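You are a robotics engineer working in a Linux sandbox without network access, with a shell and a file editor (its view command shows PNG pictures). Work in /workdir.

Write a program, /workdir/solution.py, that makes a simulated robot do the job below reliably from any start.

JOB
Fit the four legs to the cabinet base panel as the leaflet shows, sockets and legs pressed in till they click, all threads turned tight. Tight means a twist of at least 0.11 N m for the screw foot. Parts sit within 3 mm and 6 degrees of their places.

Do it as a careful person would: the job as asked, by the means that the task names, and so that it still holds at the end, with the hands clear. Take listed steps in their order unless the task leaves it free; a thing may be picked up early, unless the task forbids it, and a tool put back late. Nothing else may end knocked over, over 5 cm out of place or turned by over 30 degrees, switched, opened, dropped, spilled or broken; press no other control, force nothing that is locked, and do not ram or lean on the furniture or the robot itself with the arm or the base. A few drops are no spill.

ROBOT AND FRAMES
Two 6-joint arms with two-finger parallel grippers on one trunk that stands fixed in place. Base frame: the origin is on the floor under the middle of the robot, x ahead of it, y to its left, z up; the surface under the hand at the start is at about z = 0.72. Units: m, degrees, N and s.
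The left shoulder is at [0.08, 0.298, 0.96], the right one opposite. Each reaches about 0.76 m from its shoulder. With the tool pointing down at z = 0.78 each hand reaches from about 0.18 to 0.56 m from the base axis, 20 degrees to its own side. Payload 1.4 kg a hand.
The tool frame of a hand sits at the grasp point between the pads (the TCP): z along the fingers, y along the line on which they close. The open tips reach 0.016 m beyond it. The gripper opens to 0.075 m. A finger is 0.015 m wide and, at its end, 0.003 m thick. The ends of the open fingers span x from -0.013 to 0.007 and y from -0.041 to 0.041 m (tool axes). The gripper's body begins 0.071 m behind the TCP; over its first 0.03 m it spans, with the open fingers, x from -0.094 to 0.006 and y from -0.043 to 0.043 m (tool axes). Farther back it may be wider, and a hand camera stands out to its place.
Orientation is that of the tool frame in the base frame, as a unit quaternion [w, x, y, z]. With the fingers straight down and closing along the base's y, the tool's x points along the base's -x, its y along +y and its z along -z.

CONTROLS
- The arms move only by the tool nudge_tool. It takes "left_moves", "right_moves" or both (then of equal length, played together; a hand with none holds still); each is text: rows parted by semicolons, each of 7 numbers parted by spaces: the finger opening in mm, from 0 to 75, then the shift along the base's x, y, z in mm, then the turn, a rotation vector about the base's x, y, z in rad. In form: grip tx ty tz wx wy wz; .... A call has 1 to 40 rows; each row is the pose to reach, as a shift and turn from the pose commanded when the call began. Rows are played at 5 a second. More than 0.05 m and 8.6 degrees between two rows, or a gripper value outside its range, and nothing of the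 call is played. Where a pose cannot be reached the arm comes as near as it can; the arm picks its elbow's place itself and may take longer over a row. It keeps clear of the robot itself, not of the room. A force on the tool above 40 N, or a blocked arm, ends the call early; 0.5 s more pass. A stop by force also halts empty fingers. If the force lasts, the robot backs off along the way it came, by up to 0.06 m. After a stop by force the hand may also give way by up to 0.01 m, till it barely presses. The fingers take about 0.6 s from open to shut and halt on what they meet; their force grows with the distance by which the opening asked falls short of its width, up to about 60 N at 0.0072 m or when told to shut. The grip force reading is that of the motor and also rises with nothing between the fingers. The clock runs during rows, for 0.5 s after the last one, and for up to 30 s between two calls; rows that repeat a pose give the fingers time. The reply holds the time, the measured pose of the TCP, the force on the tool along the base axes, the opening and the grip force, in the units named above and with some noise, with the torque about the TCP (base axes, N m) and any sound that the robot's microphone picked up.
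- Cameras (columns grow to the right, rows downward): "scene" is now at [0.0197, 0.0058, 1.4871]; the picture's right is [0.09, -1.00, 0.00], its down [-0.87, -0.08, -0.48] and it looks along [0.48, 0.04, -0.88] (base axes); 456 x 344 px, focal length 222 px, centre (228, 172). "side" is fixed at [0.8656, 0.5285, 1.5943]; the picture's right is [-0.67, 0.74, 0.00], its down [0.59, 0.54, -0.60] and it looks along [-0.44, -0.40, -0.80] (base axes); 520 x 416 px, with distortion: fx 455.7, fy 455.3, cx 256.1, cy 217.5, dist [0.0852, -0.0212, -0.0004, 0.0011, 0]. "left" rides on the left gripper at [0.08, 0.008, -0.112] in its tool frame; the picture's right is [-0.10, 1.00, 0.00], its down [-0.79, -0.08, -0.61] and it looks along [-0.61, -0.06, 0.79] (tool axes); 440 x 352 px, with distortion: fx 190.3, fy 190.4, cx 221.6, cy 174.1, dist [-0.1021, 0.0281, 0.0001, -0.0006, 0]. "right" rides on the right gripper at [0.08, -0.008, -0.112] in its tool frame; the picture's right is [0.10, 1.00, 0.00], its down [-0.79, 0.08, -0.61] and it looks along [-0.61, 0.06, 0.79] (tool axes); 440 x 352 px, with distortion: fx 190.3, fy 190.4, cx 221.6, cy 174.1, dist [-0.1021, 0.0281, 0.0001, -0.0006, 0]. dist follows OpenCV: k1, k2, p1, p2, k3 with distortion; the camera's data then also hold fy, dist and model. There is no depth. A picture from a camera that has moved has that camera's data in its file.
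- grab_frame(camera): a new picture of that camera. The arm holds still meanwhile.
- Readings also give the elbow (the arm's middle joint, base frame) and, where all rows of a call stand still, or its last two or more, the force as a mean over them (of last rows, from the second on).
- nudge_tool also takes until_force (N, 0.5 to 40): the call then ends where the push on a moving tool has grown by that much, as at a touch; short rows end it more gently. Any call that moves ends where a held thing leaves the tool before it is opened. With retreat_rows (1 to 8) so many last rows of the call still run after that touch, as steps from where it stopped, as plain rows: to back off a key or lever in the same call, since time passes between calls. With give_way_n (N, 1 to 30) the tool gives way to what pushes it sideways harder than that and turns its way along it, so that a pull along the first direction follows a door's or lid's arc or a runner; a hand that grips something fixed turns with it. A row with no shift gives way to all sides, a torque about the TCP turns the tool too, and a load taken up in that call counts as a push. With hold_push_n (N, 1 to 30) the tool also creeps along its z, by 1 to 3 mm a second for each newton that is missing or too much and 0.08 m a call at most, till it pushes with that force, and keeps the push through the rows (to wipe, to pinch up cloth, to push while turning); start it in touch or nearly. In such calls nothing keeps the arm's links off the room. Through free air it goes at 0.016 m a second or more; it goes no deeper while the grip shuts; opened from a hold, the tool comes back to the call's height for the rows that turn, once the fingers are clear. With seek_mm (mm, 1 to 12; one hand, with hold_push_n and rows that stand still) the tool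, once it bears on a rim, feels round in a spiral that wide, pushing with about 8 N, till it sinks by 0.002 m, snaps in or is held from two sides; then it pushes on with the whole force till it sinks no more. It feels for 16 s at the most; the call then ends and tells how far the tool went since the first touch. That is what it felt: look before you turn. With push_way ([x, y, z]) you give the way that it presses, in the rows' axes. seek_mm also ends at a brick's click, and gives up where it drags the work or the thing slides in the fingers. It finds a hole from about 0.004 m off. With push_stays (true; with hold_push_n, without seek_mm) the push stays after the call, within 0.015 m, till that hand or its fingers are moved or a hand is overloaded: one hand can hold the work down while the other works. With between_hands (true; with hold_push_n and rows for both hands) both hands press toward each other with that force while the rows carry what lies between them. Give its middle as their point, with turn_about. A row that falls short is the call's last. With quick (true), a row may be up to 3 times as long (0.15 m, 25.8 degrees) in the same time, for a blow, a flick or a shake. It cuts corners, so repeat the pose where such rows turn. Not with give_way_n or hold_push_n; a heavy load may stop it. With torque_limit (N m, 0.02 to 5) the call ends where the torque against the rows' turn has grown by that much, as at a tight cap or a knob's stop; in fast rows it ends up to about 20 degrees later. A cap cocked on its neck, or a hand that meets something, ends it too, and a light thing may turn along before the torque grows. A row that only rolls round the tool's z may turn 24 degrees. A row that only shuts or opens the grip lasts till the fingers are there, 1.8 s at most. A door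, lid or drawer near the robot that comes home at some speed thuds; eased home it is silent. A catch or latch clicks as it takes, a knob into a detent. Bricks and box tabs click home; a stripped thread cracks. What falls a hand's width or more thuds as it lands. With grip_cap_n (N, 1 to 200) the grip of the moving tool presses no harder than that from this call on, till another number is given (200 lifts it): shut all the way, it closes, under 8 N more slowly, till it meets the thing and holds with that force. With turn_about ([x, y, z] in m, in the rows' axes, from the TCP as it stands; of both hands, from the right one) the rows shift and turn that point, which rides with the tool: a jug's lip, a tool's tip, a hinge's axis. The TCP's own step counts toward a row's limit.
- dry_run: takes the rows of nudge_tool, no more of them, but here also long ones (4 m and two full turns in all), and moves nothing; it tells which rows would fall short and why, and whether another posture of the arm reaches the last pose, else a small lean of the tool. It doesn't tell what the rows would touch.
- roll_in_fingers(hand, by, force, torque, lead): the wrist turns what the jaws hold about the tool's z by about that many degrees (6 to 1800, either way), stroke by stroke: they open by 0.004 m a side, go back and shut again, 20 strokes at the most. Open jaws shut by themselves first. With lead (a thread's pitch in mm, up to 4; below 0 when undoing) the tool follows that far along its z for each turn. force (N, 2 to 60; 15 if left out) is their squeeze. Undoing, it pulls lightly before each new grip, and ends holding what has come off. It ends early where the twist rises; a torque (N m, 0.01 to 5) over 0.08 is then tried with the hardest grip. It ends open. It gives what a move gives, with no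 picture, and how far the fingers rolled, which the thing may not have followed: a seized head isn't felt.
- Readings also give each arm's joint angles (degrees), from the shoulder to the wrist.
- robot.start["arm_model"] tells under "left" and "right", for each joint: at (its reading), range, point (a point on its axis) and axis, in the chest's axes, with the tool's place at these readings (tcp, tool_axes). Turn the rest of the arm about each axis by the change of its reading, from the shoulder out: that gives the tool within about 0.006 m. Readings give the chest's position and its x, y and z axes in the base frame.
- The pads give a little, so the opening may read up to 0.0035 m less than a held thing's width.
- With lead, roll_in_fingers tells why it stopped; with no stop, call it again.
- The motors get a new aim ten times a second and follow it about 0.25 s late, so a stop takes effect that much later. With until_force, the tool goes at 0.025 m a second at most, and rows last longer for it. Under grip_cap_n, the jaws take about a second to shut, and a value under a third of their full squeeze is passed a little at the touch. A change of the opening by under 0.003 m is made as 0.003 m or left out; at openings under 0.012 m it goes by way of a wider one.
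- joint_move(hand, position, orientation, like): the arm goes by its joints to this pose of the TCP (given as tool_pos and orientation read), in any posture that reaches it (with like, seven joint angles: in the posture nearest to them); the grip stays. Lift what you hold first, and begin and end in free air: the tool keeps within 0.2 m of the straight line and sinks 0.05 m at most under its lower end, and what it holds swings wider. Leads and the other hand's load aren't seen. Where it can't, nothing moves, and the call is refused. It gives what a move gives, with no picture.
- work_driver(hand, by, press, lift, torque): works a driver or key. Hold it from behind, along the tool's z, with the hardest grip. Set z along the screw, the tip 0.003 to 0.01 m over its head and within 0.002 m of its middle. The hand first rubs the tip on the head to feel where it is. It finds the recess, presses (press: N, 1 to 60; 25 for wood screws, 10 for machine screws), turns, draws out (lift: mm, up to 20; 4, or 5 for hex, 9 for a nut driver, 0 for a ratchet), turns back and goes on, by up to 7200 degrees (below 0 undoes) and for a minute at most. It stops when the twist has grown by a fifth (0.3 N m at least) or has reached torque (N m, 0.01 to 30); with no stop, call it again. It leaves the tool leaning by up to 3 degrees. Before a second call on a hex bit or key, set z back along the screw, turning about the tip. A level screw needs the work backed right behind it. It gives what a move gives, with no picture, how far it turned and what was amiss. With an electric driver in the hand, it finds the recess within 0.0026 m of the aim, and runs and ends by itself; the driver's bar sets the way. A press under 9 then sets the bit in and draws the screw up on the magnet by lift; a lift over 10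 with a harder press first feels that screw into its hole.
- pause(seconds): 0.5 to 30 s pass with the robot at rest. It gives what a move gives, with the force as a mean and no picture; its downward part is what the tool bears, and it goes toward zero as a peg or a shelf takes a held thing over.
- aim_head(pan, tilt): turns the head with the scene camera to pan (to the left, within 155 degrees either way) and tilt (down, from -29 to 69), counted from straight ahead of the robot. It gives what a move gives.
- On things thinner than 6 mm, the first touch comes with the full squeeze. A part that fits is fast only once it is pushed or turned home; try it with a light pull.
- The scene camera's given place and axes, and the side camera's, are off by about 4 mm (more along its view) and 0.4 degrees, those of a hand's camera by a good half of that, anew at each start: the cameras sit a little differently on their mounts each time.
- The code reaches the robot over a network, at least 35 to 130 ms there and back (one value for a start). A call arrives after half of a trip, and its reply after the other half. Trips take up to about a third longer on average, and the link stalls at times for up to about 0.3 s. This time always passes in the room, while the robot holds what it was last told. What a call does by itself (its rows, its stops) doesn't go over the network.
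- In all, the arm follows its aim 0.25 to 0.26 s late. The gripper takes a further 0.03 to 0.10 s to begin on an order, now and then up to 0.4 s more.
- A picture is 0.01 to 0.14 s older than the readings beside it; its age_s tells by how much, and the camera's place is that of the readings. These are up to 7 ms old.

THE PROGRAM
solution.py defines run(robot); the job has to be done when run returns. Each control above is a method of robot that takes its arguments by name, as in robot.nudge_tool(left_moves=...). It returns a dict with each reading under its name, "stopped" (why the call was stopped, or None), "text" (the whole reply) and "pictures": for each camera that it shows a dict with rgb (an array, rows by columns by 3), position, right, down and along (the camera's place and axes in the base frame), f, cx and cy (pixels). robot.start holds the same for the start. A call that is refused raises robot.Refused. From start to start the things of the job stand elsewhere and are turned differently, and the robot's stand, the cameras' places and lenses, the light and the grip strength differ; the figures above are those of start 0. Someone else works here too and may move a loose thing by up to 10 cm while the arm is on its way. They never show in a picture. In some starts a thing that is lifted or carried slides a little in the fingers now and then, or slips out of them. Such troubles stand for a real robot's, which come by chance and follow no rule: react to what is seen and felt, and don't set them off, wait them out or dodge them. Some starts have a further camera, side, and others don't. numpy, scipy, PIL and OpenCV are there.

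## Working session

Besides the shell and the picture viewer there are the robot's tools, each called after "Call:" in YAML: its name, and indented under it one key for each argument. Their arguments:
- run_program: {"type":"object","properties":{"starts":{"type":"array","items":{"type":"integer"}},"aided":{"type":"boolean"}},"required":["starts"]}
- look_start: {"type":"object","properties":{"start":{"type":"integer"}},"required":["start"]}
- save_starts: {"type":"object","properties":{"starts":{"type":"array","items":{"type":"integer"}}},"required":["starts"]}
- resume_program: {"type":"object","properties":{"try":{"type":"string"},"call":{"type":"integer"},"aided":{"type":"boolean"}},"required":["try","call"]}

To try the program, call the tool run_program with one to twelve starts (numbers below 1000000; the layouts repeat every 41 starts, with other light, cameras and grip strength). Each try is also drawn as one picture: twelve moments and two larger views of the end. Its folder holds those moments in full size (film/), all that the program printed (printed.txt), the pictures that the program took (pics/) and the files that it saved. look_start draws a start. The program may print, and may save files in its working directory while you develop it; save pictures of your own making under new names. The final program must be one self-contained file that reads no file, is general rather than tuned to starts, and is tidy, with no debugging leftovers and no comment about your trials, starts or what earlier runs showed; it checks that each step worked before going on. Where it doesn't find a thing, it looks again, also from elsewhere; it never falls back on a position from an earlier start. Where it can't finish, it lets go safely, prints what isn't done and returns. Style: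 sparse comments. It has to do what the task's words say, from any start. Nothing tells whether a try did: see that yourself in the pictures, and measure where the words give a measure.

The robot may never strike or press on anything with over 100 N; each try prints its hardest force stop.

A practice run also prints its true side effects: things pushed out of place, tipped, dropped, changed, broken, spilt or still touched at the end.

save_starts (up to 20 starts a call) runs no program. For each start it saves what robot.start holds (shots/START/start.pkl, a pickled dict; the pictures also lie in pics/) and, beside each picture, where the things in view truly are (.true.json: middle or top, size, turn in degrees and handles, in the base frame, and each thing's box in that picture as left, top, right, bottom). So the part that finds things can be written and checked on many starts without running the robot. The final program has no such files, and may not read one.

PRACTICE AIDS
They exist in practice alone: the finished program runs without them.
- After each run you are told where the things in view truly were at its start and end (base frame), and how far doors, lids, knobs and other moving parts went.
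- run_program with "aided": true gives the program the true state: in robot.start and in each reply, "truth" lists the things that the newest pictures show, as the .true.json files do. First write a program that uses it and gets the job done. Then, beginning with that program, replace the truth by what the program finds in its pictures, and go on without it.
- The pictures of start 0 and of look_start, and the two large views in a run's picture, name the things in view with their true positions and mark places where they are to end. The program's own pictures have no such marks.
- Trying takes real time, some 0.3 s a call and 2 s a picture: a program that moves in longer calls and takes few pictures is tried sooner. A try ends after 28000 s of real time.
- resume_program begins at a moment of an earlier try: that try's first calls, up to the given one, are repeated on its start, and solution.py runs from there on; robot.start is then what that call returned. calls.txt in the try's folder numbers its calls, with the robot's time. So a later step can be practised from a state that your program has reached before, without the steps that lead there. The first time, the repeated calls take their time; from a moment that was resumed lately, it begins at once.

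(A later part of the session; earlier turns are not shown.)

```bash
cd /workdir; cat src/e_arm.py src/f_scan.py src/g_rig.py
```

```text
# ---------------------------------------------------------------- arms

class Setback(Exception):
    """A step did not work; the job goes on after a new look."""


OPEN = 0.075
FLIPPED = spin(np.pi, 1)
LIFTS = np.array([[0, -9, 0, 9, 0, 0], [0, 0, -9, 9, 0, 0]]) * RAD
ROBOT_BED = Body(Shape('bed', [Solid((0.3, 0.46), -0.3, 0)], [loop(ring(4), 0, 1)], ANY), shift(-0.135, 0, 0.875))


def blend(A, B, f):
    return nudged(A, np.multiply.outer(f, gap(A, B)))


def step_sizes(poses):
    """Distance and angle from each pose to the next."""
    cos = (np.einsum('nij,nij->n', poses[1:, :3, :3], poses[:-1, :3, :3]) - 1) / 2
    return np.linalg.norm(np.diff(poses[:, :3, 3], axis=0), axis=1), np.arccos(np.clip(cos, -1, 1))


class Arm:
    def __init__(self, rig, side):
        self.rig, self.side, start = rig, side, rig.robot.start
        self.chain = Chain(start['arm_model'][side], np.array(start['chest position']))
        self.outward = 1 if side == 'left' else -1
        self.given_mount = inv(self.read) @ camera_pose(start['pictures'][side])
        self.mount = true_mount(start['pictures'][side], self.given_mount, self.opening)
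        self.grip, self.held, self.parked = OPEN, None, False

    @property
    def read(self):
        return frame(from_quaternion(self.reading('orientation')), self.reading('tool_pos'))

    @property
    def pose(self):
        return self.rig.calibration.true_pose(self.side, self.chain, self.read)

    @property
    def opening(self):
        return self.reading('gripper_width')

    def reading(self, name):
        return np.array(self.rig.last[f'{self.side}_{name}'], float)

    def to_read(self, pose):
        return self.rig.calibration.read_pose(self.side, self.chain, pose)

    def joints(self, pose):
        return self.chain.inverse(self.to_read(pose))

    def strain(self, pose):
        """Cost of a posture, high near the joints' limits and infinite beyond them."""
        slack = self.chain.slack(self.joints(pose)) / RAD
        return np.where(slack > 0, np.maximum(1 - slack / 25, 0) ** 2 + 3 * np.maximum(1 - slack / 5, 0), np.inf)

    def outline(self):
        points = hand_points(max(self.grip, self.opening))
        return np.vstack([points, self.held.surface]) if self.held else points

    def play(self, reads, grips=None, start=None, **options):
        """Run poses (as the arm reads them) as the rows of one call, counted from start or from where it is."""
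        before = self.read
        start = before if start is None else start
        grips = np.broadcast_to(self.grip if grips is None else grips, len(reads))
        rows = '; '.join(' '.join(f'{v:.5f}' for v in (1000 * g, *gap(start, T) * np.repeat([1000, 1], 3)))
                         for T, g in zip(reads, grips))
        reply = self.rig.call('nudge_tool', **{f'{self.side}_moves': rows}, **options)
        self.grip, self.parked = float(grips[-1]), False
        self.come_to_rest()
        moved = gap(before, self.read)
        self.rig.calibration.fade(self.side, np.linalg.norm(moved[:3]) + 0.15 * np.linalg.norm(moved[3:]))
        if self.held and self.opening < 0.75 * WIDTH[self.held.shape]:
            name, self.held = self.held.shape.name, None
            raise Setback(f'the {name} slipped out of the fingers')
        return reply

    def come_to_rest(self):
        """Wait till the arm stands still: it swings on for a while, above all when stretched out."""
        stretched = self.chain.inverse(self.read)[2] < 55 * RAD
        for _ in range(5):
            before = self.read
            self.rig.call('pause', seconds=1 if stretched else 0.5)
            if np.linalg.norm(gap(before, self.read)[:3]) < 0.0004:
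                break

    def paced(self, reads, step, angle):
        """Rows along a path that keep to these steps, hurry no joint and end softly, lest the links swing."""
        path = np.array([self.read, *reads])
        counts = (np.max(np.divide(step_sizes(path), [[step], [angle]]), 0) * 3 + 1).astype(int)
        path = np.vstack([path[:1]] + [blend(A, B, np.arange(1, n + 1) / n) for A, B, n in zip(path, path[1:], counts)])
        joints = np.abs(np.diff(self.chain.inverse(path), axis=0)).max(1)
        effort = np.r_[0, np.cumsum(np.max(np.divide([*step_sizes(path), joints], [[step], [angle], [9 * RAD]]), 0) + 1e-9)]
        marks = effort[-1] - np.r_[0, 0.12, 0.5, np.arange(1.2, effort[-1])]
        at = np.interp(marks[marks > 0][::-1], effort, np.arange(len(path))) - 1e-9
        return [blend(path[int(k)], path[int(k) + 1], k % 1) for k in np.maximum(at, 0)]

    def follow(self, reads, step=0.045, angle=8 * RAD, grip=None, **options):
        while len(reads):
            rows = self.paced(reads, step, angle)
            count = min(40, np.sum(np.cumsum(step_sizes(np.array([self.read] + rows))[1]) < 172 * RAD))
            reply = self.play(rows[:count], grip, **options)
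            reads = [] if reply['stopped'] else rows[count:]
        return reply

    def line(self, *poses, **options):
        return self.follow(self.to_read(np.array(poses)), **options)

    def settle(self, pose, within=0.0007):
        for _ in range(3):
            miss = gap(self.pose, pose)
            if np.linalg.norm(miss[:3] * [1, 1, 0.5]) < within and np.linalg.norm(miss[3:]) < 0.6 * RAD:
                break
            self.line(blend(self.pose, pose, 0.7 if np.linalg.norm(miss[:3]) < 0.002 else 1), step=0.02)

    def set_grip(self, opening, **options):
        return self.play([self.read], opening, **options)

    def route(self, goal):
        """Joint-space path to the goal that keeps clear of everything, by way of raised postures if need be."""
        def clearance(q):
            tools = self.rig.calibration.true_pose(self.side, self.chain, self.chain.forward(q)[0])
            return self.rig.headroom(carry(tools, outline)).min(-1)

        outline = self.outline()
        first, last = self.chain.inverse(self.read), self.joints(goal)
        ends = clearance(np.array([first, last])) - 0.003
        best = (-np.inf, None)
        for lift, (a, b) in product(LIFTS, ((0, 0), (1, 0), (0, 1), (1, 1), (2, 1), (1, 2), (2, 2), (3, 3), (4, 4))):
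            stops = [first] + [np.clip(q + k * lift, *self.chain.LIMITS) for q, k in ((first, a), (last, b)) if k] + [last]
            path = np.vstack([np.linspace(p, q, int(np.abs(q - p).max() / (2 * RAD)) + 2)[1:] for p, q in zip(stops, stops[1:])])
            away = np.abs(path[:, None] - [first, last]).max(-1)
            spare = (clearance(path) - np.minimum((ends + 0.04 * away).min(1), 0.025)).min()
            best = max(best, (spare, path), key=lambda option: option[0])
            if spare > 0:
                break
        if best[0] < -0.015:
            raise Setback('no clear way for the hand')
        return self.chain.forward(best[1])[0]

    def travel(self, goal, grip=None):
        for other in self.rig.arms:
            if other is not self:
                other.park()
        reply = self.follow(self.route(goal), grip=grip)
        if np.linalg.norm(self.pose[:3, 3] - goal[:3, 3]) > 0.02:
            raise Setback(f"the {self.side} hand stopped on its way ({reply['stopped']})")

    def park(self):
        if not self.parked:
            self.parked = True
            try:
                self.travel(shift(*self.chain.base + [0.05, 0.19 * self.outward, 0.04]) @ spin(self.outward * 70 * RAD) @ FLIPPED)
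            finally:
                self.parked = True

    def snap(self):
        """Take a picture and refine the calibration with the slabs in it."""
        calibration = self.rig.calibration
        view = View(self.rig.call('grab_frame', camera=self.side)['pictures'][self.side])
        read = view.pose @ inv(self.given_mount)

        def locate():
            view.tool = calibration.true_pose(self.side, self.chain, read)
            view.pose = view.tool @ self.mount
            view.held = [Body(self.held.shape, view.tool @ self.held.pose)] if self.held else []

        locate()
        view.block_gripper(view.tool, self.opening)
        slopes = calibration.arm_slopes(self.side, self.chain, read, view.eye)
        view.support = calibration.absorb(view, locate, slopes, self.rig.parts)
        return view

    def look(self, slab=None):
        """A view in which the given slab is found, if need be some way off."""
        calibration = self.rig.calibration
        before = calibration.x.copy(), calibration.cov.copy()
        for doubt, least in ((0, 0.6), (0.001, 0.6), (0.004, 0.6), (0.012, 0.5)):
            if doubt:
                calibration.loosen(slab, doubt, 8 * doubt)
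                calibration.jolt(self.side)
            view = self.snap()
            if slab not in view.support or share(view.support[slab]) > least:
                return view
            calibration.x, calibration.cov = before[0].copy(), before[1].copy()
        raise Setback(f'the {calibration.SHAPES[slab].name} is not where it was')

    def viewpoint(self, target, distance, earlier, along):
        """Cost and tool pose for seeing a point ahead of the fingertips, from another side than the earlier views."""
        axes = leaning(ball_of_axes(12 * RAD, 48 * RAD))[:, None]
        tools = (frame(axes) @ spin(np.arange(0, 360, 15) * RAD) @ FLIPPED).reshape(-1, 4, 4)
        sight = rotate(tools @ self.mount, unit(np.array([0, -0.42, 1])))
        tools[:, :3, 3] = target - distance * sight - rotate(tools, self.mount[:3, 3])
        cost = self.strain(tools) + ((angle_between(sight, -UP) - 25 * RAD) / (20 * RAD)) ** 2
        cost += 0.3 * np.abs(self.joints(tools) - self.chain.inverse(self.read))[:, 3:].max(1)
        for view in earlier:
            cost += 4 * np.maximum(1 - angle_between(sight, target - view.eye) / (40 * RAD), 0)
        if along is not None:
            cost += 8 * np.maximum(1 - np.abs(dot(sight, along)) / 0.6, 0)
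        best = np.argsort(cost)[:250]
        room = self.rig.headroom(carry(tools[best], self.outline())).min(1)
        cost = np.where(room > 0.02, cost[best], np.inf)
        for body in self.rig.bodies():
            if body.distance(target) > 0.012:
                cost += 3 * body.hides(target + 0 * sight[best], target - distance * sight[best])
        return cost.min(), tools[best[cost.argmin()]]

    def look_at(self, target, distance, earlier=(), along=None, slab=None):
        for farther in (1, 1.15, 1.35, 1.7):
            cost, tool = self.viewpoint(target, distance * farther, earlier, along)
            if np.isfinite(cost):
                self.travel(tool, OPEN)
                return self.look(slab)
        raise Setback('no place to look from')


# ---------------------------------------------------------------- telling things from the table

def disc(radius):
    return cv2.getStructuringElement(cv2.MORPH_ELLIPSE, (2 * max(1, round(radius)) + 1,) * 2)


def blur(image, size):
    return cv2.GaussianBlur(image.astype(np.float32), (0, 0), size)


def background(tones, surface, spread, scale):
    """The tones of a plain surface as they would be with nothing on it."""
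    usual = np.median(tones[surface], 0) if surface.any() else np.zeros(2)
    plain = surface & (np.abs(tones - usual) < [0.4, 0.15]).all(-1)
    for size in (0.06 * scale, 0.035 * scale):
        smooth = usual + blur((tones - usual) * plain[..., None], size) / (blur(plain, size)[..., None] + 1e-6)
        plain &= np.linalg.norm(tones - smooth, axis=-1) < 1.5 * spread
    return smooth


class Scan:
    """A picture read against the bare table and the slabs."""

    def __init__(self, view, rig):
        self.view, self.rig, self.table, self.slabs = view, rig, rig.calibration.table, rig.calibration.slabs()
        pixels = np.stack(np.indices(view.grey.shape)[::-1], -1)
        P = self.ground = view.on_level(pixels, self.table).reshape(*view.grey.shape, 3)
        self.scale = view.focal[0] / (1.15 * (view.eye[2] - self.table))
        self.tones = blur(np.dstack([np.log(view.grey + 8), view.tones[..., 1] / (view.grey + 8)]), 0.002 * self.scale)
        self.from_slabs = np.min([slab.distance(P) for slab in self.slabs], 0)
        self.region = (view.free > 0) & (np.abs(P[..., :2] - [0.48, 0]) < [0.28, 0.95]).all(-1)
        self.region &= (angle_between(view.eye - P, UP) < 55 * RAD) & ~ROBOT_BED.hides(P, view.eye, -0.01)
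        self.region &= (P[..., 0] < rig.leaflet[0] + 0.02) | (np.abs(P[..., 1] - rig.leaflet[1]) > 0.25)
        self.bare = ~np.any([self.around(view.cover_body(slab), 0.003) for slab in self.slabs], 0)

    def around(self, mask, distance):
        return cv2.dilate(mask.astype(np.uint8), disc(distance * self.scale)) > 0

    def free_area(self):
        """Lines (normal, offset) that bound the plain table top on the left and the right."""
        near = self.region & self.bare & (self.from_slabs < 0.12)
        miss = self.tones - np.median(self.tones[near], 0)
        plain = self.region & ((np.abs(miss + [0.1, 0]) < [0.65, 0.13]).all(-1) | ~self.bare)
        labels = cv2.connectedComponents(cv2.morphologyEx(plain.astype(np.uint8), cv2.MORPH_OPEN, disc(0.012 * self.scale)))[1]
        main = np.bincount(labels[near & (labels > 0)]).argmax()
        hull = cv2.convexHull(self.ground[labels == main][:, :2].astype(np.float32))
        corners = cv2.approxPolyDP(hull, 0.006, True)[:, 0].astype(float)
        normals = unit(np.roll(corners, -1, 0) - corners)[:, ::-1] * [1, -1]
        normals *= np.sign(dot(normals, corners - corners.mean(0)))[:, None]
        return np.c_[normals, dot(normals, corners)][np.abs(normals[:, 1]) > 0.5]

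    def spots(self):
        """Strength and place of what may be a part: first the dark things, then those of any tone."""
        view = self.view
        region = self.region & (inside(self.rig.area, self.ground) > 0.008)
        region &= ~self.around(sum((view.cover_body(part) for part in self.rig.parts + view.held), 0 * view.free), 0.005)
        holes = [carry(slab.pose, slot[:3, 3] * [1, 1, 0] + HOLE[shape] * ring(16))
                 for slab in self.slabs[1:] for shape, slot in BOARD_SLOTS]
        region &= view.cover(holes) == 0
        miss = self.tones - background(self.tones, region & self.bare, 0.06, self.scale)
        dark = region * np.clip(-miss[..., 0] - 1.5 * np.abs(miss[..., 1]), 0, 1)
        shade = np.where(miss[..., 0] < 0, 0.7 * np.exp(-self.from_slabs / 0.02), 0)
        odd = (region & self.bare) * (np.linalg.norm(miss, axis=-1) - shade - 0.04)
        for slab, spread in zip(self.slabs, (0.08, 0.25, 0.25)):
            top = region & ~self.around(view.cover([carry(slab.pose, slab.shape.corners[4:])]) == 0, 0.003)
            miss = self.tones - background(self.tones, top, spread, self.scale)
            odd[top] = 0.7 * (np.linalg.norm(miss, axis=-1) - spread)[top]
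        return (self.peaks(blur(dark, 0.011 * self.scale) / 0.35),
                self.peaks(blur(np.clip(odd, 0, 0.3), 0.016 * self.scale) / 0.05))

    def peaks(self, score):
        found = []
        for row, column in np.argwhere((score >= cv2.dilate(score, disc(0.025 * self.scale))) & (score > 1)):
            place = self.view.on_level([column, row], self.table + 0.022)[0]
            for slab in self.slabs:
                above = self.view.on_level([column, row], slab.pose[2, 3] + 0.018)[0]
                if (np.abs(carry(inv(slab.pose), above)[:2]) < slab.shape.half).all():
                    place = above
            found.append((score[row, column], place))
        return sorted((spot for spot in found if self.rig.margin(spot[1]) > 0), key=lambda spot: -spot[0])


def inside(area, P):
    return (area[:, 2] - P[..., :2] @ area[:, :2].T).min(-1)


class Rig:
    """The robot with what it knows of the table."""

    def __init__(self, robot):
        self.robot, self.last = robot, robot.start
        self.calibration = Calibration(0.72)
        self.parts, self.area, self.leaflet, self.clicks = [], None, None, 0
        self.unsure = self.muddled = True
        self.arms = [Arm(self, 'left'), Arm(self, 'right')]

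    def call(self, name, **arguments):
        reply = getattr(self.robot, name)(**arguments)
        if 'left_tool_pos' in reply:
            self.last = reply
        self.clicks += any(sound in str(reply.get('heard')) for sound in ('snap', 'click'))
        return reply

    def bodies(self, but=None):
        return self.calibration.slabs() + [part for part in self.parts if part is not but]

    def missing(self):
        known = [body.shape for body in self.parts + [arm.held for arm in self.arms if arm.held]]
        return [shape for shape in SET_HEIGHT if known.count(shape) < 4]

    def nearest_arm(self, place):
        return min(self.arms, key=lambda arm: np.linalg.norm((place - arm.chain.base)[:2]))

    def open_seats(self, shape):
        """The places still to be filled with parts of this shape."""
        filled = [part.seat for part in self.parts if part.shape is shape]
        panel = self.calibration.slab(0).pose
        return [Part(shape, panel @ shift(*at + SET_HEIGHT[shape] * UP), self.calibration, 0, seat)
                for seat, at in enumerate(PANEL.seats) if seat not in filled]

    def places(self, shape):
        """Where a part of this shape may stand sunk in: the boards' slots and the open seats."""
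        return [Part(shape, self.calibration.slab(i).pose @ slot, self.calibration, i)
                for i in (1, 2) for kind, slot in BOARD_SLOTS if kind is shape] + self.open_seats(shape)

    def place_of(self, body):
        return next((place for place in self.places(body.shape) if not unlike(body.shape, body.pose, place.pose, 0.011)), None)

    def slab_under(self, point):
        slabs = enumerate(self.calibration.slabs())
        return next((i for i, slab in slabs if slab.distance(np.r_[point[:2], slab.middle[2]]) < 0), None)

    def ground(self, point):
        """The place on the table or a slab that lies plumb with a point."""
        i = self.slab_under(point)
        return np.r_[point[:2], self.calibration.table if i is None else self.calibration.slab(i).pose[2, 3]]

    def clearance(self, P, but=None):
        """Distance of points from the robot, the table and all that is known to stand on it."""
        height = P[..., 2] - self.calibration.table
        shoulders = [np.linalg.norm((P - arm.chain.base)[..., :2], axis=-1) - 0.07 for arm in self.arms]
        room = np.minimum.reduce([height, ROBOT_BED.distance(P), *shoulders])
        if self.area is None:
            return room
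        low, high = P.reshape(-1, 3).min(0), P.reshape(-1, 3).max(0)
        for body in self.bodies(but):
            middle, reach = body.middle, body.shape.radius + 0.04
            if np.linalg.norm(middle - np.clip(middle, low, high)) < reach:
                near = (np.abs(P - middle) < reach).all(-1)
                room[near] = np.minimum(room[near], body.distance(P[near]))
        return np.minimum(room, self.margin(P))

    def margin(self, P):
        """Distance of points from the leaflet, which leans back behind the panel, and from what flanks the free area."""
        height, (x, y) = P[..., 2] - self.calibration.table, self.leaflet
        leaflet = np.maximum.reduce([0.92 * (x - P[..., 0]) + 0.39 * height, height - 0.28, np.abs(P[..., 1] - y) - 0.31])
        return np.minimum(leaflet, np.maximum(inside(self.area, P), height - 0.10))

    def headroom(self, P):
        """Clearance for a hand on its way, which stays high while parts are unaccounted for."""
        return np.minimum(self.clearance(P), P[..., 2] - self.calibration.table - (0.085 if self.missing() else 0.025))

    def overview(self):
        """A scan of the whole table with the arms out of the way."""
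        for arm in self.arms:
            arm.park()
        if np.abs(np.array(self.last['head pan, tilt']) - [0, 60]).max() > 1:
            self.call('aim_head', pan=0, tilt=60)
        calibration = self.calibration
        view = View(self.call('grab_frame', camera='scene')['pictures']['scene'])
        given, slopes = view.pose, np.eye(76)[calibration.HEAD]

        def locate():
            view.pose = nudged(given, calibration.x[calibration.HEAD])

        def lost(least):
            view.support = calibration.absorb(view, locate, slopes, self.parts)
            return [i for i in range(3) if i not in view.support or share(view.support[i]) < least]

        locate()
        for i in range(3):
            calibration.loosen(i, 0.002, 1 * RAD)
        moved = lost(0.55)
        if moved:
            places = find_slabs(view, calibration.table)
            for i in moved:
                calibration.place_slab(i, places[i])
            if 0 in lost(0.4):
                raise Setback('the panel cannot be made out')
        if self.leaflet is None:
            self.leaflet = calibration.slab(0).surface[:, 0].max() + 0.015, calibration.slab(0).middle[1]
        scan = Scan(view, self)
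        self.area = scan.free_area()
        return scan
```

```bash
cd /workdir; cat src/h_survey.py src/i_plan.py
```

```text
# ---------------------------------------------------------------- finding the parts

def rotations_of(shape):
    R = leaning(ball_of_axes(12 * RAD, 180 * RAD))
    return (R[:, None] @ spin(np.arange(0, 180, 15) * RAD)[:, :3, :3]).reshape(-1, 3, 3) if shape is SOCKET else R


def merit(held):
    return held[0] - 0.42 * held[1]


def can_rest(rig, body):
    """Whether a part could be there: in a slot or seat, or else borne by things that it does not sink into."""
    if rig.margin(body.middle) < 0 or any(part.distance(body.middle) < 0.002 for part in rig.parts):
        return False
    if rig.place_of(body):
        return True
    gaps = np.min([body.surface[:, 2] - rig.calibration.table] + [other.distance(body.surface) for other in rig.bodies()], 0)
    props = (body.surface[gaps < 0.006] - body.middle)[:, :2]
    return gaps.min() > -0.005 and len(props) > 0 and (props @ ring(12)[:, :2].T).max(0).min() > -0.008


def warmth(P, views, others):
    """How much redder than blue the views are at those of the points that show."""
    tones = np.vstack([view.tones[tuple(np.round(view.pixels(view.visible([P], others)[0])).astype(int).T[::-1])] for view in views])
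    return tones[:, 1] / (tones[:, 0] + 20)


def wooden(body, views, others):
    """Whether most of a body's surface shows about the colour that the boards have in these views."""
    boards = np.vstack([carry(other.pose, 0.85 * BOARD.rims[0]) for other in others if other.shape is BOARD])
    wood = np.median(np.r_[warmth(boards, views, others), np.full(10, 0.65)])
    own = warmth(carry(body.pose, body.shape.surface * [0.7, 0.7, 0.9]), views, others)
    return np.sum(own > 0.6 * wood) > 0.6 * len(own)


def bead_marks(leg, views):
    """From 0 to 1, how plainly a leg shows rings at its bead and none elsewhere."""
    heights, ridges = np.arange(-0.0805, -0.004, 0.0015), 0
    for view in views:
        toward = unit(carry(inv(leg.pose), view.eye) * [1, 1, 0])
        q = view.pixels(carry(leg.pose, TUBE * rotate(spin(np.linspace(-0.9, 0.9, 24)), toward) + heights[:, None, None] * UP))
        bands = np.log(sample(view.grey, q) + 8).reshape(-1, 4, 6).mean(2)
        ridges += np.abs(np.diff(bands, 2, axis=0)).mean(1) * view.shows(q).all() / len(views)
    off = np.abs(heights[1:-1] - BEAD)
    return np.clip(ridges[off < 0.005].mean() / (np.percentile(ridges[off > 0.009], 70) + 0.002) / 2 - 0.5, 0, 1)


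def worth(body, views, others):
    return merit(support(body, views, others)) + (15 * len(views) * bead_marks(body, views) if body.shape is LEG else 0)


def fit_resting(body, views, others):
    """Fit a body, exactly upright or level if it is nearly so. Tells whether it shows."""
    held = fit_body(body, views, others)
    upright = abs(body.axis[2]) > np.cos(4 * RAD)
    if upright or (body.shape is LEG and abs(body.axis[2]) < np.sin(6 * RAD)):
        way = unit(body.axis * ([0, 0, 1] if upright else [1, 1, 0]))
        body.pose = swing(np.cross(body.axis, way), body.middle) @ body.pose
        held = fit_body(body, views, others, close_to(body.pose, 0.003, 0.003, 0.1 * RAD), (3, 2, 2))
    least = 0.45 if body.shape is not LEG else 0.55 if bead_marks(body, views) > 0.3 else 0.7 if upright else 1
    return share(held) > least and not wooden(body, views, others)


def tell_ends(leg, views, others):
    """The best readings of a leg's outline: either end on top, and anywhere along its axis."""
    return [max((Body(LEG, pose @ shift(z=z)) for z in np.arange(-0.024, 0.025, 0.002)), key=lambda b: worth(b, views, others))
            for pose in (leg.pose, leg.pose @ shift(z=-LEG_LENGTH) @ FLIPPED)]


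def likeliest(rig, bodies, views):
    """The best among these bodies, once fitted and shaken about, that can rest where it is."""
    def rated(body):
        valid = fit_resting(body, views, others) and can_rest(rig, body)
        return worth(body, views, others), valid, body

    others, shakes = rig.bodies(), np.random.default_rng(0).normal(size=(8, 6)) * np.repeat([0.0015, 6 * RAD], 3)
    options = [rated(body) for body in bodies]
    best = max(options, key=lambda option: option[0])[2]
    options += [rated(Body(best.shape, shift(*x[:3]) @ swing(x[3:], best.middle) @ best.pose)) for x in shakes]
    return max([(10, None)] + [(value, body) for value, valid, body in options if valid], key=lambda option: option[0])[1]


def possible_legs(rig, above, place):
    """Legs that lean at a place, or lie or stand around it: the place may be only a leg's shadow."""
    others = rig.bodies()
    legs = search_body(LEG, rotations_of(LEG), above, others, place + 0.012 * UP, (0.036, 0.036, 0.024), 3)
    for step in np.mgrid[-1:2, -1:2, :1].reshape(3, -1).T:
        spot = rig.ground(place + 0.044 * step)
        for axes, height in ((ring(72), TUBE), (np.array([UP, -UP]), LEG_LENGTH / 2)):
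            legs += search_body(LEG, leaning(axes), above, others, spot + height * UP, (0.022, 0.022, 0), 1)
    return legs


def recognise(rig, views, place, guesses=()):
    """The missing part that best explains the edges around a place, or None."""
    others, above, bodies = rig.bodies(), [view.from_above(place) for view in views], list(guesses)
    for shape in rig.missing():
        bodies += [Body(shape, sunk_in.pose) for sunk_in in rig.places(shape) if sunk_in.distance(place) < 0.02]
        if shape is LEG:
            legs = sorted(possible_legs(rig, above, place), key=lambda leg: -merit(fit_body(leg, views, others)))
            bodies += [reading for leg in legs[:4] for reading in tell_ends(leg, views, others)]
        else:
            bodies += search_body(shape, rotations_of(shape), above, others, place + 0.004 * UP, (0.024, 0.024, 0.016), 6)
    return likeliest(rig, bodies, views)


def inspect(rig, place):
    """Look at a place from two or three sides and note the part there, if any."""
    arm, others = rig.nearest_arm(place), rig.bodies()
    views = [arm.look_at(place, 0.2)]
    dark, odd = Scan(views[0], rig).spots()
    place = next((spot for _, spot in dark + odd if np.linalg.norm(spot - place) < 0.04), place)
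    views.append(arm.look_at(place, 0.2, views))
    body = recognise(rig, views, place)
    if body and body.shape is LEG:
        views.append(arm.look_at(body.middle, 0.18, views, body.axis))
        body = likeliest(rig, tell_ends(body, views, others), views)
    elif body and share(support(body, views, others)) < 0.7:
        views.append(arm.look_at(body.middle, 0.18, views))
        body = recognise(rig, views, place, [body])
    if body and share(support(body, views[-1:], others)) > 0.35:
        rig.parts.append(Part(body.shape, body.pose, rig.calibration, rig.slab_under(body.middle)))


def check_places(rig, slab, places):
    """Note the parts that stand at these (shape, pose on the slab) places."""
    calibration, views = rig.calibration, []
    for aim, distance in ((0.5, 0.3), (1, 0.25)):
        target = carry(calibration.slab(slab).pose, np.mean([T[:3, 3] for _, T in places], 0))
        target[1] = aim * target[1] + (1 - aim) * calibration.slab(0).middle[1]
        views.append(rig.nearest_arm(target).look_at(target, distance, views, slab=slab))
    for shape, local in sorted(places, key=lambda place: -place[1][2, 3]):
        part = Part(shape, calibration.slab(slab).pose @ local, calibration, slab)
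        if shape in rig.missing() and all(other.distance(part.middle) > 0 for other in rig.parts):
            held = fit_body(part, views, rig.bodies(), close_to(part.pose, 0.0015, 0.0005, 0.1 * RAD))
            if share(held) > 0.33 and not wooden(part, views, rig.bodies()):
                rig.parts.append(part)


def follow_up(rig, scan, least):
    """Inspect the spots of a scan, strongest first, while parts are missing."""
    tried = []
    while rig.missing() and len(tried) < 10:
        dark, odd = scan.spots()
        spots = [(s / 1.3, place) for s, place in odd]
        if rig.missing() != [LEG]:
            spots = dark + spots
        spots = [place for s, place in spots if s > least and all(np.linalg.norm(place - t) > 0.035 for t in tried)]
        if not spots:
            return
        tried.append(spots[0])
        inspect(rig, spots[0])


def survey(rig):
    """Look, more closely each round, until all twelve parts are known."""
    for effort in range(4):
        afresh = effort == 2 or rig.muddled
        if afresh:
            rig.parts, rig.muddled = [part for part in rig.parts if part.seat is not None], False
            rig.calibration.forget()
        scan = rig.overview()
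        if afresh or effort == 1:
            for slab in (1, 2):
                check_places(rig, slab, BOARD_SLOTS)
        follow_up(rig, scan, 1.2 if effort else 1.6)
        if effort == 1 and rig.missing():
            for seat in next((seats for seats in map(rig.open_seats, SET_HEIGHT) if seats), []):
                check_places(rig, 0, [(seat.shape, seat.local)])
        if effort == 3:
            for y, x in ((y, x) for y in np.arange(-0.6, 0.7, 0.24) for x in (0.33, 0.58)):
                place = np.array([x, y, rig.calibration.table])
                if rig.missing() and inside(rig.area, place) > -0.05:
                    follow_up(rig, Scan(rig.nearest_arm(place).look_at(place, 0.3), rig), 1.4)
        if not rig.missing():
            break
    rig.unsure = False


# ---------------------------------------------------------------- planning grasps

PAD = np.array([-0.003, 0.0, 0.006])
AZIMUTHS, PITCHES = np.arange(0, 360, 10) * RAD, np.arange(-175, 181, 5) * RAD
REST_TILTS = {SOCKET: (0, 35, 108, 180), LEG: (0, 90), FOOT: (0, 55, 90)}
SPARE, HOVER, DEAR = 0.013, 0.04, 7


def by_plate(pitch):
    """Whether fingers at this pitch meet a socket's plate before its cup."""
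    return (pitch < -57 * RAD) | (pitch > 92 * RAD)


def grip_depth(shape, pitch):
    if shape is SOCKET:
        return np.where(by_plate(pitch), CUP_DEPTH, 0.008)
    return np.interp(np.abs(pitch), [60 * RAD, 120 * RAD], (0.018, 0.067) if shape is LEG else (0.0005, 0.0115))


def grasp(shape, azimuth, pitch, depth=None):
    """The tool's pose in the part's frame; the fingers close across the part's axis."""
    depth = depth or grip_depth(shape, pitch)
    return shift(z=-depth) @ spin(azimuth) @ FLIPPED @ spin(-np.asarray(pitch), 1) @ shift(*-PAD)


GRASPS = {shape: grasp(shape, AZIMUTHS[None], PITCHES[:, None]) for shape in SET_HEIGHT}
CROSSWISE = PITCHES[np.abs(np.cos(PITCHES)) < 0.6][::2, None]
GRASPS[LEG] = np.vstack([GRASPS[LEG], grasp(LEG, AZIMUTHS[None], CROSSWISE) @ shift(z=-0.006)]
                        + [grasp(LEG, AZIMUTHS[None], CROSSWISE, depth) for depth in (0.01, LEG_LENGTH - 0.01)])


def backed(tool, distance):
    """The tool drawn back as nearly upward as the open fingers allow."""
    closing = tool[..., :3, 1]
    return frame(p=distance * unit(UP - closing * closing[..., 2:])) @ tool


def hand_cost(rig, arm, body, tools, mover, heights=(0, 0.015, 0.045)):
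    """Cost of these tool poses at a body, with the way to them; the mover is the part that the body stands for."""
    tilt = angle_between(tools[..., :3, 2], -UP)
    near = np.linalg.norm((body.middle - arm.chain.base)[:2]) < 0.8
    cost = np.where(near & (tilt < 62 * RAD), (tilt / (45 * RAD)) ** 2, np.inf)
    live = np.isfinite(cost)
    if live.any():
        cost[live] += np.maximum(*(arm.strain(backed(tools[live], h)) for h in (0, heights[-1])))
    spare = np.full(cost.shape, np.inf)
    for h, wider in [(0, 0)] + [(h, SPARE) for h in heights]:
        live = np.isfinite(cost) & (spare > -0.004)
        if live.any():
            points = hand_points(WIDTH[body.shape] + wider)
            P = carry(backed(tools[live], h), points)
            room = rig.clearance(P, mover)
            if wider:
                room = np.minimum(room, body.distance(P))
            spare[live] = np.minimum(spare[live], (room - 0.001 - 0.08 * np.clip(0.004 - points[:, 2], 0, 0.1)).min(-1))
    return cost + np.where(spare > -0.004, np.interp(spare, [-0.004, -0.0001, 0, 0.004], [2 * DEAR, DEAR, 0.6, 0]), np.inf)


def square_on(shape):
    """Cost of each spin of a part that must be met square: a socket's dowels and plate allow two."""
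    return np.where((shape is not SOCKET) | (np.abs(np.sin(AZIMUTHS)) < 1e-6), 0, np.inf)


def plate_costs(shape):
    return np.where(by_plate(PITCHES[:, None]), 2 + square_on(shape), 0) if shape is SOCKET else 0


def grasp_costs(rig, body, mover):
    """For each arm, the cost of every grasp (pitch by azimuth) of the body."""
    way = np.vstack([body.surface, body.surface + 0.02 * UP])
    blocked = body is not mover and any(p.distance(way).min() < 0.004 for p in rig.parts if p is not mover and p.seat is None)
    shallow = 150 * np.linalg.norm(carry(GRASPS[body.shape], PAD)[..., :2], axis=-1)
    costs = np.array([hand_cost(rig, arm, body, body.pose @ GRASPS[body.shape], mover) for arm in rig.arms])
    return costs + (np.inf if blocked else shallow) + (plate_costs(body.shape) if body is mover else 0)


def paired(pick, put):
    """Cost of taking and setting down with one grasp, by spin of the goal, arm, pitch and azimuth."""
    return np.array([pick + np.roll(put, -k, -1) for k in range(len(AZIMUTHS))])


class Move:
    """The cheapest way to bring a part to a goal with one grasp."""

    def __init__(self, rig, part, goal, pick, put, spins):
        cost = paired(pick, put) + spins[:, None, None, None]
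        k, a, i, j = np.unravel_index(cost.argmin(), cost.shape)
        self.cost, self.arm, self.part, self.hold = cost.min(), rig.arms[a], part, GRASPS[part.shape][i, j]
        self.goal = Part(part.shape, goal.pose @ spin(AZIMUTHS[k]), rig.calibration, goal.slab, goal.seat)


def cheapest(moves):
    return min(moves, key=lambda move: move.cost + (2 if move.goal.seat is None else 0))


def free_spots(rig, mover):
    """Roomy places on the table in easy reach: of each arm, and of both."""
    grid = np.stack(np.meshgrid(np.arange(0.26, 0.62, 0.015), np.arange(-0.65, 0.65, 0.015), rig.calibration.table), -1).reshape(-1, 3)
    room = np.min([body.distance(grid + 0.01 * UP) for body in rig.bodies(mover)] + [inside(rig.area, grid) - 0.03], 0)
    cramp = np.where(room > 0.045, 3 * np.maximum(0.1 - room, 0), np.inf)
    reach = [np.abs(np.linalg.norm((grid - arm.chain.base)[:, :2], axis=1) - 0.33) + 0.1 * np.abs(grid[:, 1] - arm.chain.base[1])
             for arm in rig.arms]
    return [grid[(cramp + r).argmin()] for r in reach + [np.maximum(*reach)]]


def resting(rig, shape, spot, tilt=0.0, heading=0.0):
    pose = spin(heading) @ spin(tilt, 1)
    lowest = rotate(pose @ spin(AZIMUTHS), shape.corners)[..., 2].min()
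    return Part(shape, shift(*spot - rotate(pose, shape.middle) * [1, 1, 0] - lowest * UP) @ pose, rig.calibration)


def detour(rig, part, pick, put=None):
    """A move that sets the part down where it can be taken for the goal with these grasp costs, or be set up further."""
    shape, spots, n = part.shape, free_spots(rig, part), len(AZIMUTHS)
    moves, staging = [], np.inf
    for tilt in REST_TILTS[shape]:
        steeper = staging
        for spot, heading in product(spots, AZIMUTHS[::4] if tilt else [0]):
            rest = resting(rig, shape, spot, tilt * RAD, heading)
            costs, onward = grasp_costs(rig, rest, part), np.zeros(n)
            if put is not None:
                direct = paired(costs, put).min((1, 2, 3))
                staged = 2 + (paired(plate_costs(shape), costs).min(-1) + steeper).min((1, 2))
                onward = np.minimum(staged, [(np.roll(direct, k) + square_on(shape)).min() for k in range(n)])
            staging = np.minimum(staging, costs.min(-1) + onward.min())
            moves.append(Move(rig, part, rest, pick, costs, onward))
        if cheapest(moves).cost < DEAR:
            break
    return cheapest(moves)


def in_the_way(rig, part, body):
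    """Whether the hand could get at the body were it not for this part."""
    if np.linalg.norm(part.middle - body.middle) > 0.13:
        return False
    rest = copy(rig)
    rest.parts = [other for other in rig.parts if other is not part]
    return grasp_costs(rest, body, body).min() < DEAR


class Push:
    """The best stroke of the shut fingertips, just under a part's top, that moves it toward open table."""

    def __init__(self, rig, part):
        self.arm, self.part, self.cost = rig.nearest_arm(part.middle), part, np.inf
        P, leans = part.surface, frame(leaning(ball_of_axes(15 * RAD, 45 * RAD)))
        tip = P[P[:, 2] > P[:, 2].max() - 0.004].mean(0) - 0.007 * UP
        tools = (shift(*tip) @ leans[:, None] @ spin(AZIMUTHS[::3]) @ FLIPPED @ shift(z=-FINGER[0, 0])).reshape(-1, 4, 4)
        for way in ring(16):
            room = min([body.distance(P + 0.03 * way).min() for body in rig.bodies(part)] + [rig.margin(P + 0.05 * way).min()])
            paths = frame(p=np.outer(np.linspace(-0.035, 0.02, 4), way))[:, None] @ tools
            hand = carry(paths, hand_points(0))
            fits = (rig.clearance(hand, part).min((0, 2)) > 0.003) & (part.distance(hand[0]).min(1) > 0.006) & (room > 0.012)
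            cost = np.where(fits, self.arm.strain(paths).max(0) + angle_between(tools[:, :3, 2], -UP), np.inf)
            cost += 100 * max(0.03 - room, 0) + 0.5 + 0.5 * dot(way, unit(part.middle - self.arm.chain.base))
            if cost.min() < self.cost:
                self.cost, self.path = cost.min(), paths[:, cost.argmin()]


def plan(rig, shape):
    """The next move for this shape: far seats first, each with the part that suits the whole best."""
    parts = [part for part in rig.parts if part.shape is shape and part.seat is None]
    seats = sorted(rig.open_seats(shape), key=lambda s: -np.linalg.norm((s.middle - rig.nearest_arm(s.middle).chain.base)[:2]))
    seats = seats[:len(parts)]
    picks = [grasp_costs(rig, part, part) for part in parts]
    puts = [[grasp_costs(rig, seat, part) for part in parts] for seat in seats]
    moves = [[Move(rig, part, seat, pick, put, square_on(shape)) for part, pick, put in zip(parts, picks, row)]
             for seat, row in zip(seats, puts)]

    def price(move):
        return min(move.cost, DEAR) + 2 * np.linalg.norm(move.part.middle - move.goal.middle)

    order = min(permutations(range(len(parts)), len(seats)), key=lambda o: sum(price(row[k]) for row, k in zip(moves, o)))
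    options = [move for row in moves for move in row]
    for row, costs, k in zip(moves, puts, order):
        if row[k].cost < DEAR:
            return row[k]
        if costs[k].min() < DEAR and np.isfinite(picks[k]).any():
            options.append(detour(rig, parts[k], picks[k], costs[k]))
            if options[-1].cost < DEAR:
                return options[-1]
    if cheapest(options).cost > DEAR:
        cramped = [seat for seat, row in zip(seats, puts) if np.min(row) > DEAR]
        cramped += [part for part, pick in zip(parts, picks) if pick.min() > DEAR]
        for part in rig.parts:
            if part.seat is None and any(in_the_way(rig, part, body) for body in cramped if body is not part):
                options.append(detour(rig, part, grasp_costs(rig, part, part)))
    if cheapest(options).cost > DEAR:
        for part, pick in zip(parts, picks):
            if pick.min() > DEAR and (push := Push(rig, part)).cost < DEAR:
                return push
    if np.isfinite(cheapest(options).cost):
        return cheapest(options)
    rig.parts = [part for part in rig.parts if part not in parts]
    raise Setback(f'no {shape.name} can be brought to its place')
```

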